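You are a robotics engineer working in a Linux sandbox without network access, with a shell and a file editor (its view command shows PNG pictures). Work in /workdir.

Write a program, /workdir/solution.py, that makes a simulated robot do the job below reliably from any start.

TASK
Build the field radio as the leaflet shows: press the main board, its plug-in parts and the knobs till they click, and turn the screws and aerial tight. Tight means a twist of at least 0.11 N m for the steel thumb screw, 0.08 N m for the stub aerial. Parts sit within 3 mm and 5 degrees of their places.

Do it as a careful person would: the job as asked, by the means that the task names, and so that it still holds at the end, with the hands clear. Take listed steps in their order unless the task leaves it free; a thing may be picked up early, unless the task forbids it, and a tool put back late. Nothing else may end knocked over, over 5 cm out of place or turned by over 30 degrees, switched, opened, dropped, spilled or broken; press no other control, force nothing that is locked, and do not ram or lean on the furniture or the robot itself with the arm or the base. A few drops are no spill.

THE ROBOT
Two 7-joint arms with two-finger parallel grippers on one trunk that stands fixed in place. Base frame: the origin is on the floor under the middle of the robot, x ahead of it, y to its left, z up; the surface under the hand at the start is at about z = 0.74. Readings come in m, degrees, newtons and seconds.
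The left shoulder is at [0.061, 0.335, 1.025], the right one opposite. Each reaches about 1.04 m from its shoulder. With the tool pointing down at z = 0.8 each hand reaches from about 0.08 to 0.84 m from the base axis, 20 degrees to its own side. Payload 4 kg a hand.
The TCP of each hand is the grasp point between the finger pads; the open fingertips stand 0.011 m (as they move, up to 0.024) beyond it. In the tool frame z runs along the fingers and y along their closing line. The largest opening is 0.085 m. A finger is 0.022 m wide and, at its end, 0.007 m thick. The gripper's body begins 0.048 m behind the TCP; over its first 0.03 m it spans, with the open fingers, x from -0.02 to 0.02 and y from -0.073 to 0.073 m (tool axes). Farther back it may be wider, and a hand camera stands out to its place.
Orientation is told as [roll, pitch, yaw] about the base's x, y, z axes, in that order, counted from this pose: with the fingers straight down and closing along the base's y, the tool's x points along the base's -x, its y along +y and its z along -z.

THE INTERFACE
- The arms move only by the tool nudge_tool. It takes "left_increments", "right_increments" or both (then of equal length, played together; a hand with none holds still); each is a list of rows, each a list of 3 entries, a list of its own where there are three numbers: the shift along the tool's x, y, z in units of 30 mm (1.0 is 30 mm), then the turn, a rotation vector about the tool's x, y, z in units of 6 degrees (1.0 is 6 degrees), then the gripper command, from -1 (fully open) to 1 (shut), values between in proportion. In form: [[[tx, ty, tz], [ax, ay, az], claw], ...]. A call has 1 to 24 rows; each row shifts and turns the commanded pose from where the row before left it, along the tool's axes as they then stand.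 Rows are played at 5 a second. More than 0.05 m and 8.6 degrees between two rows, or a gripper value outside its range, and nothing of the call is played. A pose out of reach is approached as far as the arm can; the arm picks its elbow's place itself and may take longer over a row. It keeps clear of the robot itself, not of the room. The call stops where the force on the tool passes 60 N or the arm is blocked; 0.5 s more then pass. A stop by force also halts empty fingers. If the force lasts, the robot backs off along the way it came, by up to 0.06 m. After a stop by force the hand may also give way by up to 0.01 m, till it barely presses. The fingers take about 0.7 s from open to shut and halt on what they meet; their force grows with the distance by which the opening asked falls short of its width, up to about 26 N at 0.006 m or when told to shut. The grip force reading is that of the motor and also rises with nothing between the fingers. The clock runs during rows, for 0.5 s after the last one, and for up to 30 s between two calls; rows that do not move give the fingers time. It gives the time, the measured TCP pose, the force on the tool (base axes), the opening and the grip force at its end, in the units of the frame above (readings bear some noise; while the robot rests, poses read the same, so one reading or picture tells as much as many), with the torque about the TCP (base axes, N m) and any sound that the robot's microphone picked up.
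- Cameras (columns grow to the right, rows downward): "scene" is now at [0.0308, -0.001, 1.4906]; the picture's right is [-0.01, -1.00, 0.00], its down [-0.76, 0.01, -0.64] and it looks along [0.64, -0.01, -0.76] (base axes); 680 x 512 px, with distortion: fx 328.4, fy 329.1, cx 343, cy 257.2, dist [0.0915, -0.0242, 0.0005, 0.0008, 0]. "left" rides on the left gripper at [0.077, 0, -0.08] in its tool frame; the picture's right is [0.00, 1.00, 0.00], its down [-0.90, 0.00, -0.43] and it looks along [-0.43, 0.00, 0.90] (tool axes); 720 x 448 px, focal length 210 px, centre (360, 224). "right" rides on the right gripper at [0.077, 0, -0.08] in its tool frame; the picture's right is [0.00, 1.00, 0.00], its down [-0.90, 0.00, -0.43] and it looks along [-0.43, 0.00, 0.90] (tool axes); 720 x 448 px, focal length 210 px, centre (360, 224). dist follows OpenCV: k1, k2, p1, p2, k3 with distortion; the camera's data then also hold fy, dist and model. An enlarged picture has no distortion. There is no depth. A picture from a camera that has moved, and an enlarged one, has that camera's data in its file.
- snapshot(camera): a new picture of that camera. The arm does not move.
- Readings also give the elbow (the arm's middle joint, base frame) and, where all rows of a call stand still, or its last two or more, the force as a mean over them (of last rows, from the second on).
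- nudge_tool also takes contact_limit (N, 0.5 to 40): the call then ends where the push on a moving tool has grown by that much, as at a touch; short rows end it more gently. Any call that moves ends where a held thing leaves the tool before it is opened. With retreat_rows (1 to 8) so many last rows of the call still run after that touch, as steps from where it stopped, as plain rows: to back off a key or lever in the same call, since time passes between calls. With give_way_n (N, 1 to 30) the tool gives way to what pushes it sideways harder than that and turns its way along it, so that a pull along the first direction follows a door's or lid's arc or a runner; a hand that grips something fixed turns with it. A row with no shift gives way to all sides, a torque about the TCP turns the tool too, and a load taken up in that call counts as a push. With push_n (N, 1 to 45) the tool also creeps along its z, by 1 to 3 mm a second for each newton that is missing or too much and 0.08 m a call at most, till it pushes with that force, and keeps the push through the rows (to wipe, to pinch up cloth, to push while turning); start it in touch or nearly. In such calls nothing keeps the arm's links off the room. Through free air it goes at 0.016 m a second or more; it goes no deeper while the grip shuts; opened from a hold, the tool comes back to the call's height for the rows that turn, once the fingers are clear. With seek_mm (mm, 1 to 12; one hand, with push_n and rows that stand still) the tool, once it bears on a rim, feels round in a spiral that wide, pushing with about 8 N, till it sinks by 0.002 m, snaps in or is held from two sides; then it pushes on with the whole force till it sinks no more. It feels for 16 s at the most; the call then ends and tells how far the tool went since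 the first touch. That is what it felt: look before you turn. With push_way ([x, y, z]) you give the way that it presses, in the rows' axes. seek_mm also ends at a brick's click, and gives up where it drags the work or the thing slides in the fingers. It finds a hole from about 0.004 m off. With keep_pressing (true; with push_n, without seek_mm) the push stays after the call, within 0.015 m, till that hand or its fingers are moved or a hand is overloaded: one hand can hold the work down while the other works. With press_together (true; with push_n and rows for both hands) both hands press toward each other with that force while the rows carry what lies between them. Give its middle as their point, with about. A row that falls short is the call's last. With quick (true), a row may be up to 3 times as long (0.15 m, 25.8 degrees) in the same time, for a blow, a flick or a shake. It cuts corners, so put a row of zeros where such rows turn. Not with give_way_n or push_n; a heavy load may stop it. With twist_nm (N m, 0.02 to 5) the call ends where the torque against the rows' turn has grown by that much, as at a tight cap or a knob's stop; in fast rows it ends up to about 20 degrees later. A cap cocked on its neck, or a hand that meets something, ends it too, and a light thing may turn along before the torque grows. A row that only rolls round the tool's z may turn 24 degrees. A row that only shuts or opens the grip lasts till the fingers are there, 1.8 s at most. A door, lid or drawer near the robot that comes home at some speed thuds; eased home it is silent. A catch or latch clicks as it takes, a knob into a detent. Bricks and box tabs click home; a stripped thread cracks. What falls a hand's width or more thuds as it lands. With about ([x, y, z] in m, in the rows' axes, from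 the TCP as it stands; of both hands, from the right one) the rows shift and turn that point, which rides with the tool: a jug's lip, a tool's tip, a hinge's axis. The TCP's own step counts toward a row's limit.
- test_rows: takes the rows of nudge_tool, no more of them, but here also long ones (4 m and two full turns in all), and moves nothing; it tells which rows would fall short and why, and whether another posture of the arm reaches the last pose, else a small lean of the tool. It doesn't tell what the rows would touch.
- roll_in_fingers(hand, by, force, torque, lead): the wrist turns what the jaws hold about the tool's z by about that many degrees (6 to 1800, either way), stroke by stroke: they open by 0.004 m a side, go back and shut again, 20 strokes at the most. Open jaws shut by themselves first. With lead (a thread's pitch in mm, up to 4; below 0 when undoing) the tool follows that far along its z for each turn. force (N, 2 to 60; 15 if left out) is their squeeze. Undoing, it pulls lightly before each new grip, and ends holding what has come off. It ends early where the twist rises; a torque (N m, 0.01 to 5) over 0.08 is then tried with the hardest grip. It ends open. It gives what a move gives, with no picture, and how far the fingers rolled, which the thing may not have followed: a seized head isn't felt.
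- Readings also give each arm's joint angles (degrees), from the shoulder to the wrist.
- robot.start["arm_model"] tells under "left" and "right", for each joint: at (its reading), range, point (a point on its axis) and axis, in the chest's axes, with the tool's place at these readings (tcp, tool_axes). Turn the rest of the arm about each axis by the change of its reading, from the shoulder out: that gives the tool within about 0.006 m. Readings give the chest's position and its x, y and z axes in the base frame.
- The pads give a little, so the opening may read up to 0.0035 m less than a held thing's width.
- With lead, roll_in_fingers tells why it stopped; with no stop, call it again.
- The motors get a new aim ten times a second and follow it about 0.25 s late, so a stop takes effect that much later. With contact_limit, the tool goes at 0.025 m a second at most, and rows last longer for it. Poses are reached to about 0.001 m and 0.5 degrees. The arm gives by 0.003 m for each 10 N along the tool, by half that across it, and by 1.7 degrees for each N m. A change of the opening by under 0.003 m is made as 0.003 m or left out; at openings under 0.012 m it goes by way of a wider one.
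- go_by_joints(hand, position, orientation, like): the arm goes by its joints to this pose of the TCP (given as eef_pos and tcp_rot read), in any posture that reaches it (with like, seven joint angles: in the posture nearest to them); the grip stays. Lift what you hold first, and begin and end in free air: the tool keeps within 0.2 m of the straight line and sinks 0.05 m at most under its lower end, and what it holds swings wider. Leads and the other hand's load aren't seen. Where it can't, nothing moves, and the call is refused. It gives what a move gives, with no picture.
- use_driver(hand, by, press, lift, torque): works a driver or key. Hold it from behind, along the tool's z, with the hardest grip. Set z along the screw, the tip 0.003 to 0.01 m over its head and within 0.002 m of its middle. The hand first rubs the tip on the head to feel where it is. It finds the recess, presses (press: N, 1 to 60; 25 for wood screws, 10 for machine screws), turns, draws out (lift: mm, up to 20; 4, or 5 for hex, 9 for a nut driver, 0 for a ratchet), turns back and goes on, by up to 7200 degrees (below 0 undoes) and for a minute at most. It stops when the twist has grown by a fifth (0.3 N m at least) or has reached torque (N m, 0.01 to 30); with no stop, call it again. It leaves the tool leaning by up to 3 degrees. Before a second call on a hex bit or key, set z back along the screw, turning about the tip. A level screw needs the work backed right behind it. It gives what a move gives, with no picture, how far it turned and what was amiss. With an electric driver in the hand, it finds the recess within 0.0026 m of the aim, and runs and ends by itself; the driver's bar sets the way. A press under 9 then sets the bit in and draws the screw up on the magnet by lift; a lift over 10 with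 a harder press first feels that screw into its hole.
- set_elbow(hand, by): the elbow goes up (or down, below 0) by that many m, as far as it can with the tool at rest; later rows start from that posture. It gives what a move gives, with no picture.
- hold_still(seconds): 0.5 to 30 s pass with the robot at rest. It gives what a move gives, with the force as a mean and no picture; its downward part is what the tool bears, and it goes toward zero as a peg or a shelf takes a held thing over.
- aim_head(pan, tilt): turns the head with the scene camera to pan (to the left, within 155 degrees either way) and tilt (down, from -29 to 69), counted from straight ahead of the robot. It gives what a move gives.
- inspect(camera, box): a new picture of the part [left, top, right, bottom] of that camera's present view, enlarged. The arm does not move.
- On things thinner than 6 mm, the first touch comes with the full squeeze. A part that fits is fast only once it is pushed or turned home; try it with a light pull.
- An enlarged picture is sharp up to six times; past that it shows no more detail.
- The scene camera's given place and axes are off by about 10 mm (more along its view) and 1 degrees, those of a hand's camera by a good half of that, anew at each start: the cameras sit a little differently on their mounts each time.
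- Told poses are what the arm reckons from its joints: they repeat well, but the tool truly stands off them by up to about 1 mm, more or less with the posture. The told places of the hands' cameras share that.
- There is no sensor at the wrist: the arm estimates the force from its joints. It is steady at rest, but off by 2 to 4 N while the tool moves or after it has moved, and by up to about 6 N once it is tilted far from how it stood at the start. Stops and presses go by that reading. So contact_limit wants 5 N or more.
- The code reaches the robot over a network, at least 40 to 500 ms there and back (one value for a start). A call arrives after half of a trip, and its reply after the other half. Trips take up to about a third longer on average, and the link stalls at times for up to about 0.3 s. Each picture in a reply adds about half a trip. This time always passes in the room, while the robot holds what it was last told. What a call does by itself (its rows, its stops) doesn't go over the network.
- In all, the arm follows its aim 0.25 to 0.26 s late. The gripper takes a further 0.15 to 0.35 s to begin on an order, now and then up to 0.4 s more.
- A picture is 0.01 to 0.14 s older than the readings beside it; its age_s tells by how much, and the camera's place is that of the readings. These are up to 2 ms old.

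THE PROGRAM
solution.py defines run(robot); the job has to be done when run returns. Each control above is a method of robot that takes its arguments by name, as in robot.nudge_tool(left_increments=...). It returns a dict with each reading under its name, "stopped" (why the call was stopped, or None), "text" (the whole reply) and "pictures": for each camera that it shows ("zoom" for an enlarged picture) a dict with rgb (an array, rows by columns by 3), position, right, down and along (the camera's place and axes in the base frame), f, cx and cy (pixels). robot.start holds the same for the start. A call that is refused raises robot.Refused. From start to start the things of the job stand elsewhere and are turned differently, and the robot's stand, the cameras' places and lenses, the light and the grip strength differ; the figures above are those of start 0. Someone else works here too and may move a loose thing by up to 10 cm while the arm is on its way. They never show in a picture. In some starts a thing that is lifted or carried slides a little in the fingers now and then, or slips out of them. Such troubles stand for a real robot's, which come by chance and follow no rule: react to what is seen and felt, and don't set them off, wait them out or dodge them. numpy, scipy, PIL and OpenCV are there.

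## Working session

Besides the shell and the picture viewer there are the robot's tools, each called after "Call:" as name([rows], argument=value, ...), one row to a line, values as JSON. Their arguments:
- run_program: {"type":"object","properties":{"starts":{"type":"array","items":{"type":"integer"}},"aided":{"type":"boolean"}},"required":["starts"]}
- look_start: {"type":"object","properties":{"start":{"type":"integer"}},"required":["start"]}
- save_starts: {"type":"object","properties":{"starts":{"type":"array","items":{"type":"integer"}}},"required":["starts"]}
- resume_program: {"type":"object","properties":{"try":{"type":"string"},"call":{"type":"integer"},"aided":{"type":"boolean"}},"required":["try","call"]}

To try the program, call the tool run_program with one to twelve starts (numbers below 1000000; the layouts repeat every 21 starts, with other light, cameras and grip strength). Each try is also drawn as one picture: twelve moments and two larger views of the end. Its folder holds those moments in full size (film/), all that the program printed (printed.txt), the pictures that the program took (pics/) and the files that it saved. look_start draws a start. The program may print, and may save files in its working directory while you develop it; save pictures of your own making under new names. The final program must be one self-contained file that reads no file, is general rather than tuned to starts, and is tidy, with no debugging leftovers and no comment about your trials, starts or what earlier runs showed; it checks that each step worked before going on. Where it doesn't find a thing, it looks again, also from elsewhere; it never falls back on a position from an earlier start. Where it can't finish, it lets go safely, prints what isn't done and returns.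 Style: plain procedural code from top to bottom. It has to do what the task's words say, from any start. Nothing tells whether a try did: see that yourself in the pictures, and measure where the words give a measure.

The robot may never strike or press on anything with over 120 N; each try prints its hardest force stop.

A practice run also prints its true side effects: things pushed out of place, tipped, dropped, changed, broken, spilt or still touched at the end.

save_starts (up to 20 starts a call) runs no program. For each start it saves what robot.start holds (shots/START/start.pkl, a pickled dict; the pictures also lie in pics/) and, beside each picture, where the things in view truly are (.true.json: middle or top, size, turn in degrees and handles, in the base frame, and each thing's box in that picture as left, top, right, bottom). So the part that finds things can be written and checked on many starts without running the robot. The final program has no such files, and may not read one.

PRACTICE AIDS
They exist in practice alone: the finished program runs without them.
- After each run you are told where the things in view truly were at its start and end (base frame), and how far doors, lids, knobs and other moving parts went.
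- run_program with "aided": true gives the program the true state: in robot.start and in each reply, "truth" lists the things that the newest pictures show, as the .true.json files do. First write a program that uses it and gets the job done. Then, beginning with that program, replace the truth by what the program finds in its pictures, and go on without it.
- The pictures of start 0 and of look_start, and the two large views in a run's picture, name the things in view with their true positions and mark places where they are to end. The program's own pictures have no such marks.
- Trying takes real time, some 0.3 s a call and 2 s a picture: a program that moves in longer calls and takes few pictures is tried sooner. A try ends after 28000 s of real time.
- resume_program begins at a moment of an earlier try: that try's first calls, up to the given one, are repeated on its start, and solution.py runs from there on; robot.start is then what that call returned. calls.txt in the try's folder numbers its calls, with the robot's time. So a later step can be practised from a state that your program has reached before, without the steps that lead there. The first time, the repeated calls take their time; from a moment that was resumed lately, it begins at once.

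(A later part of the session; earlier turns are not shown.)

View /workdir/v/b.png

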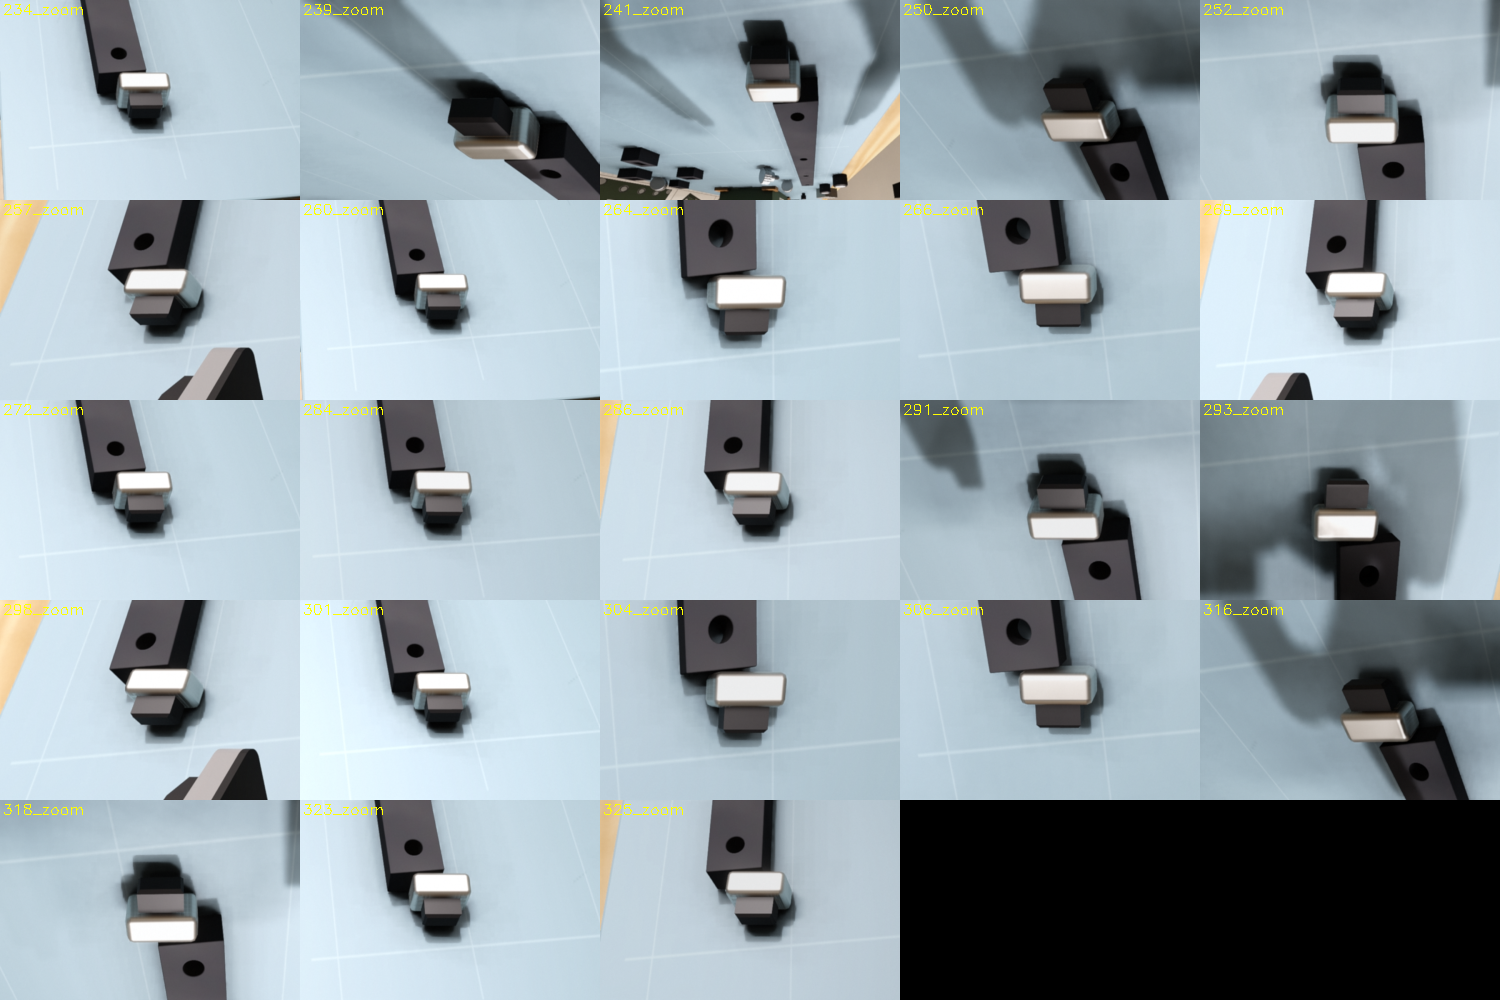

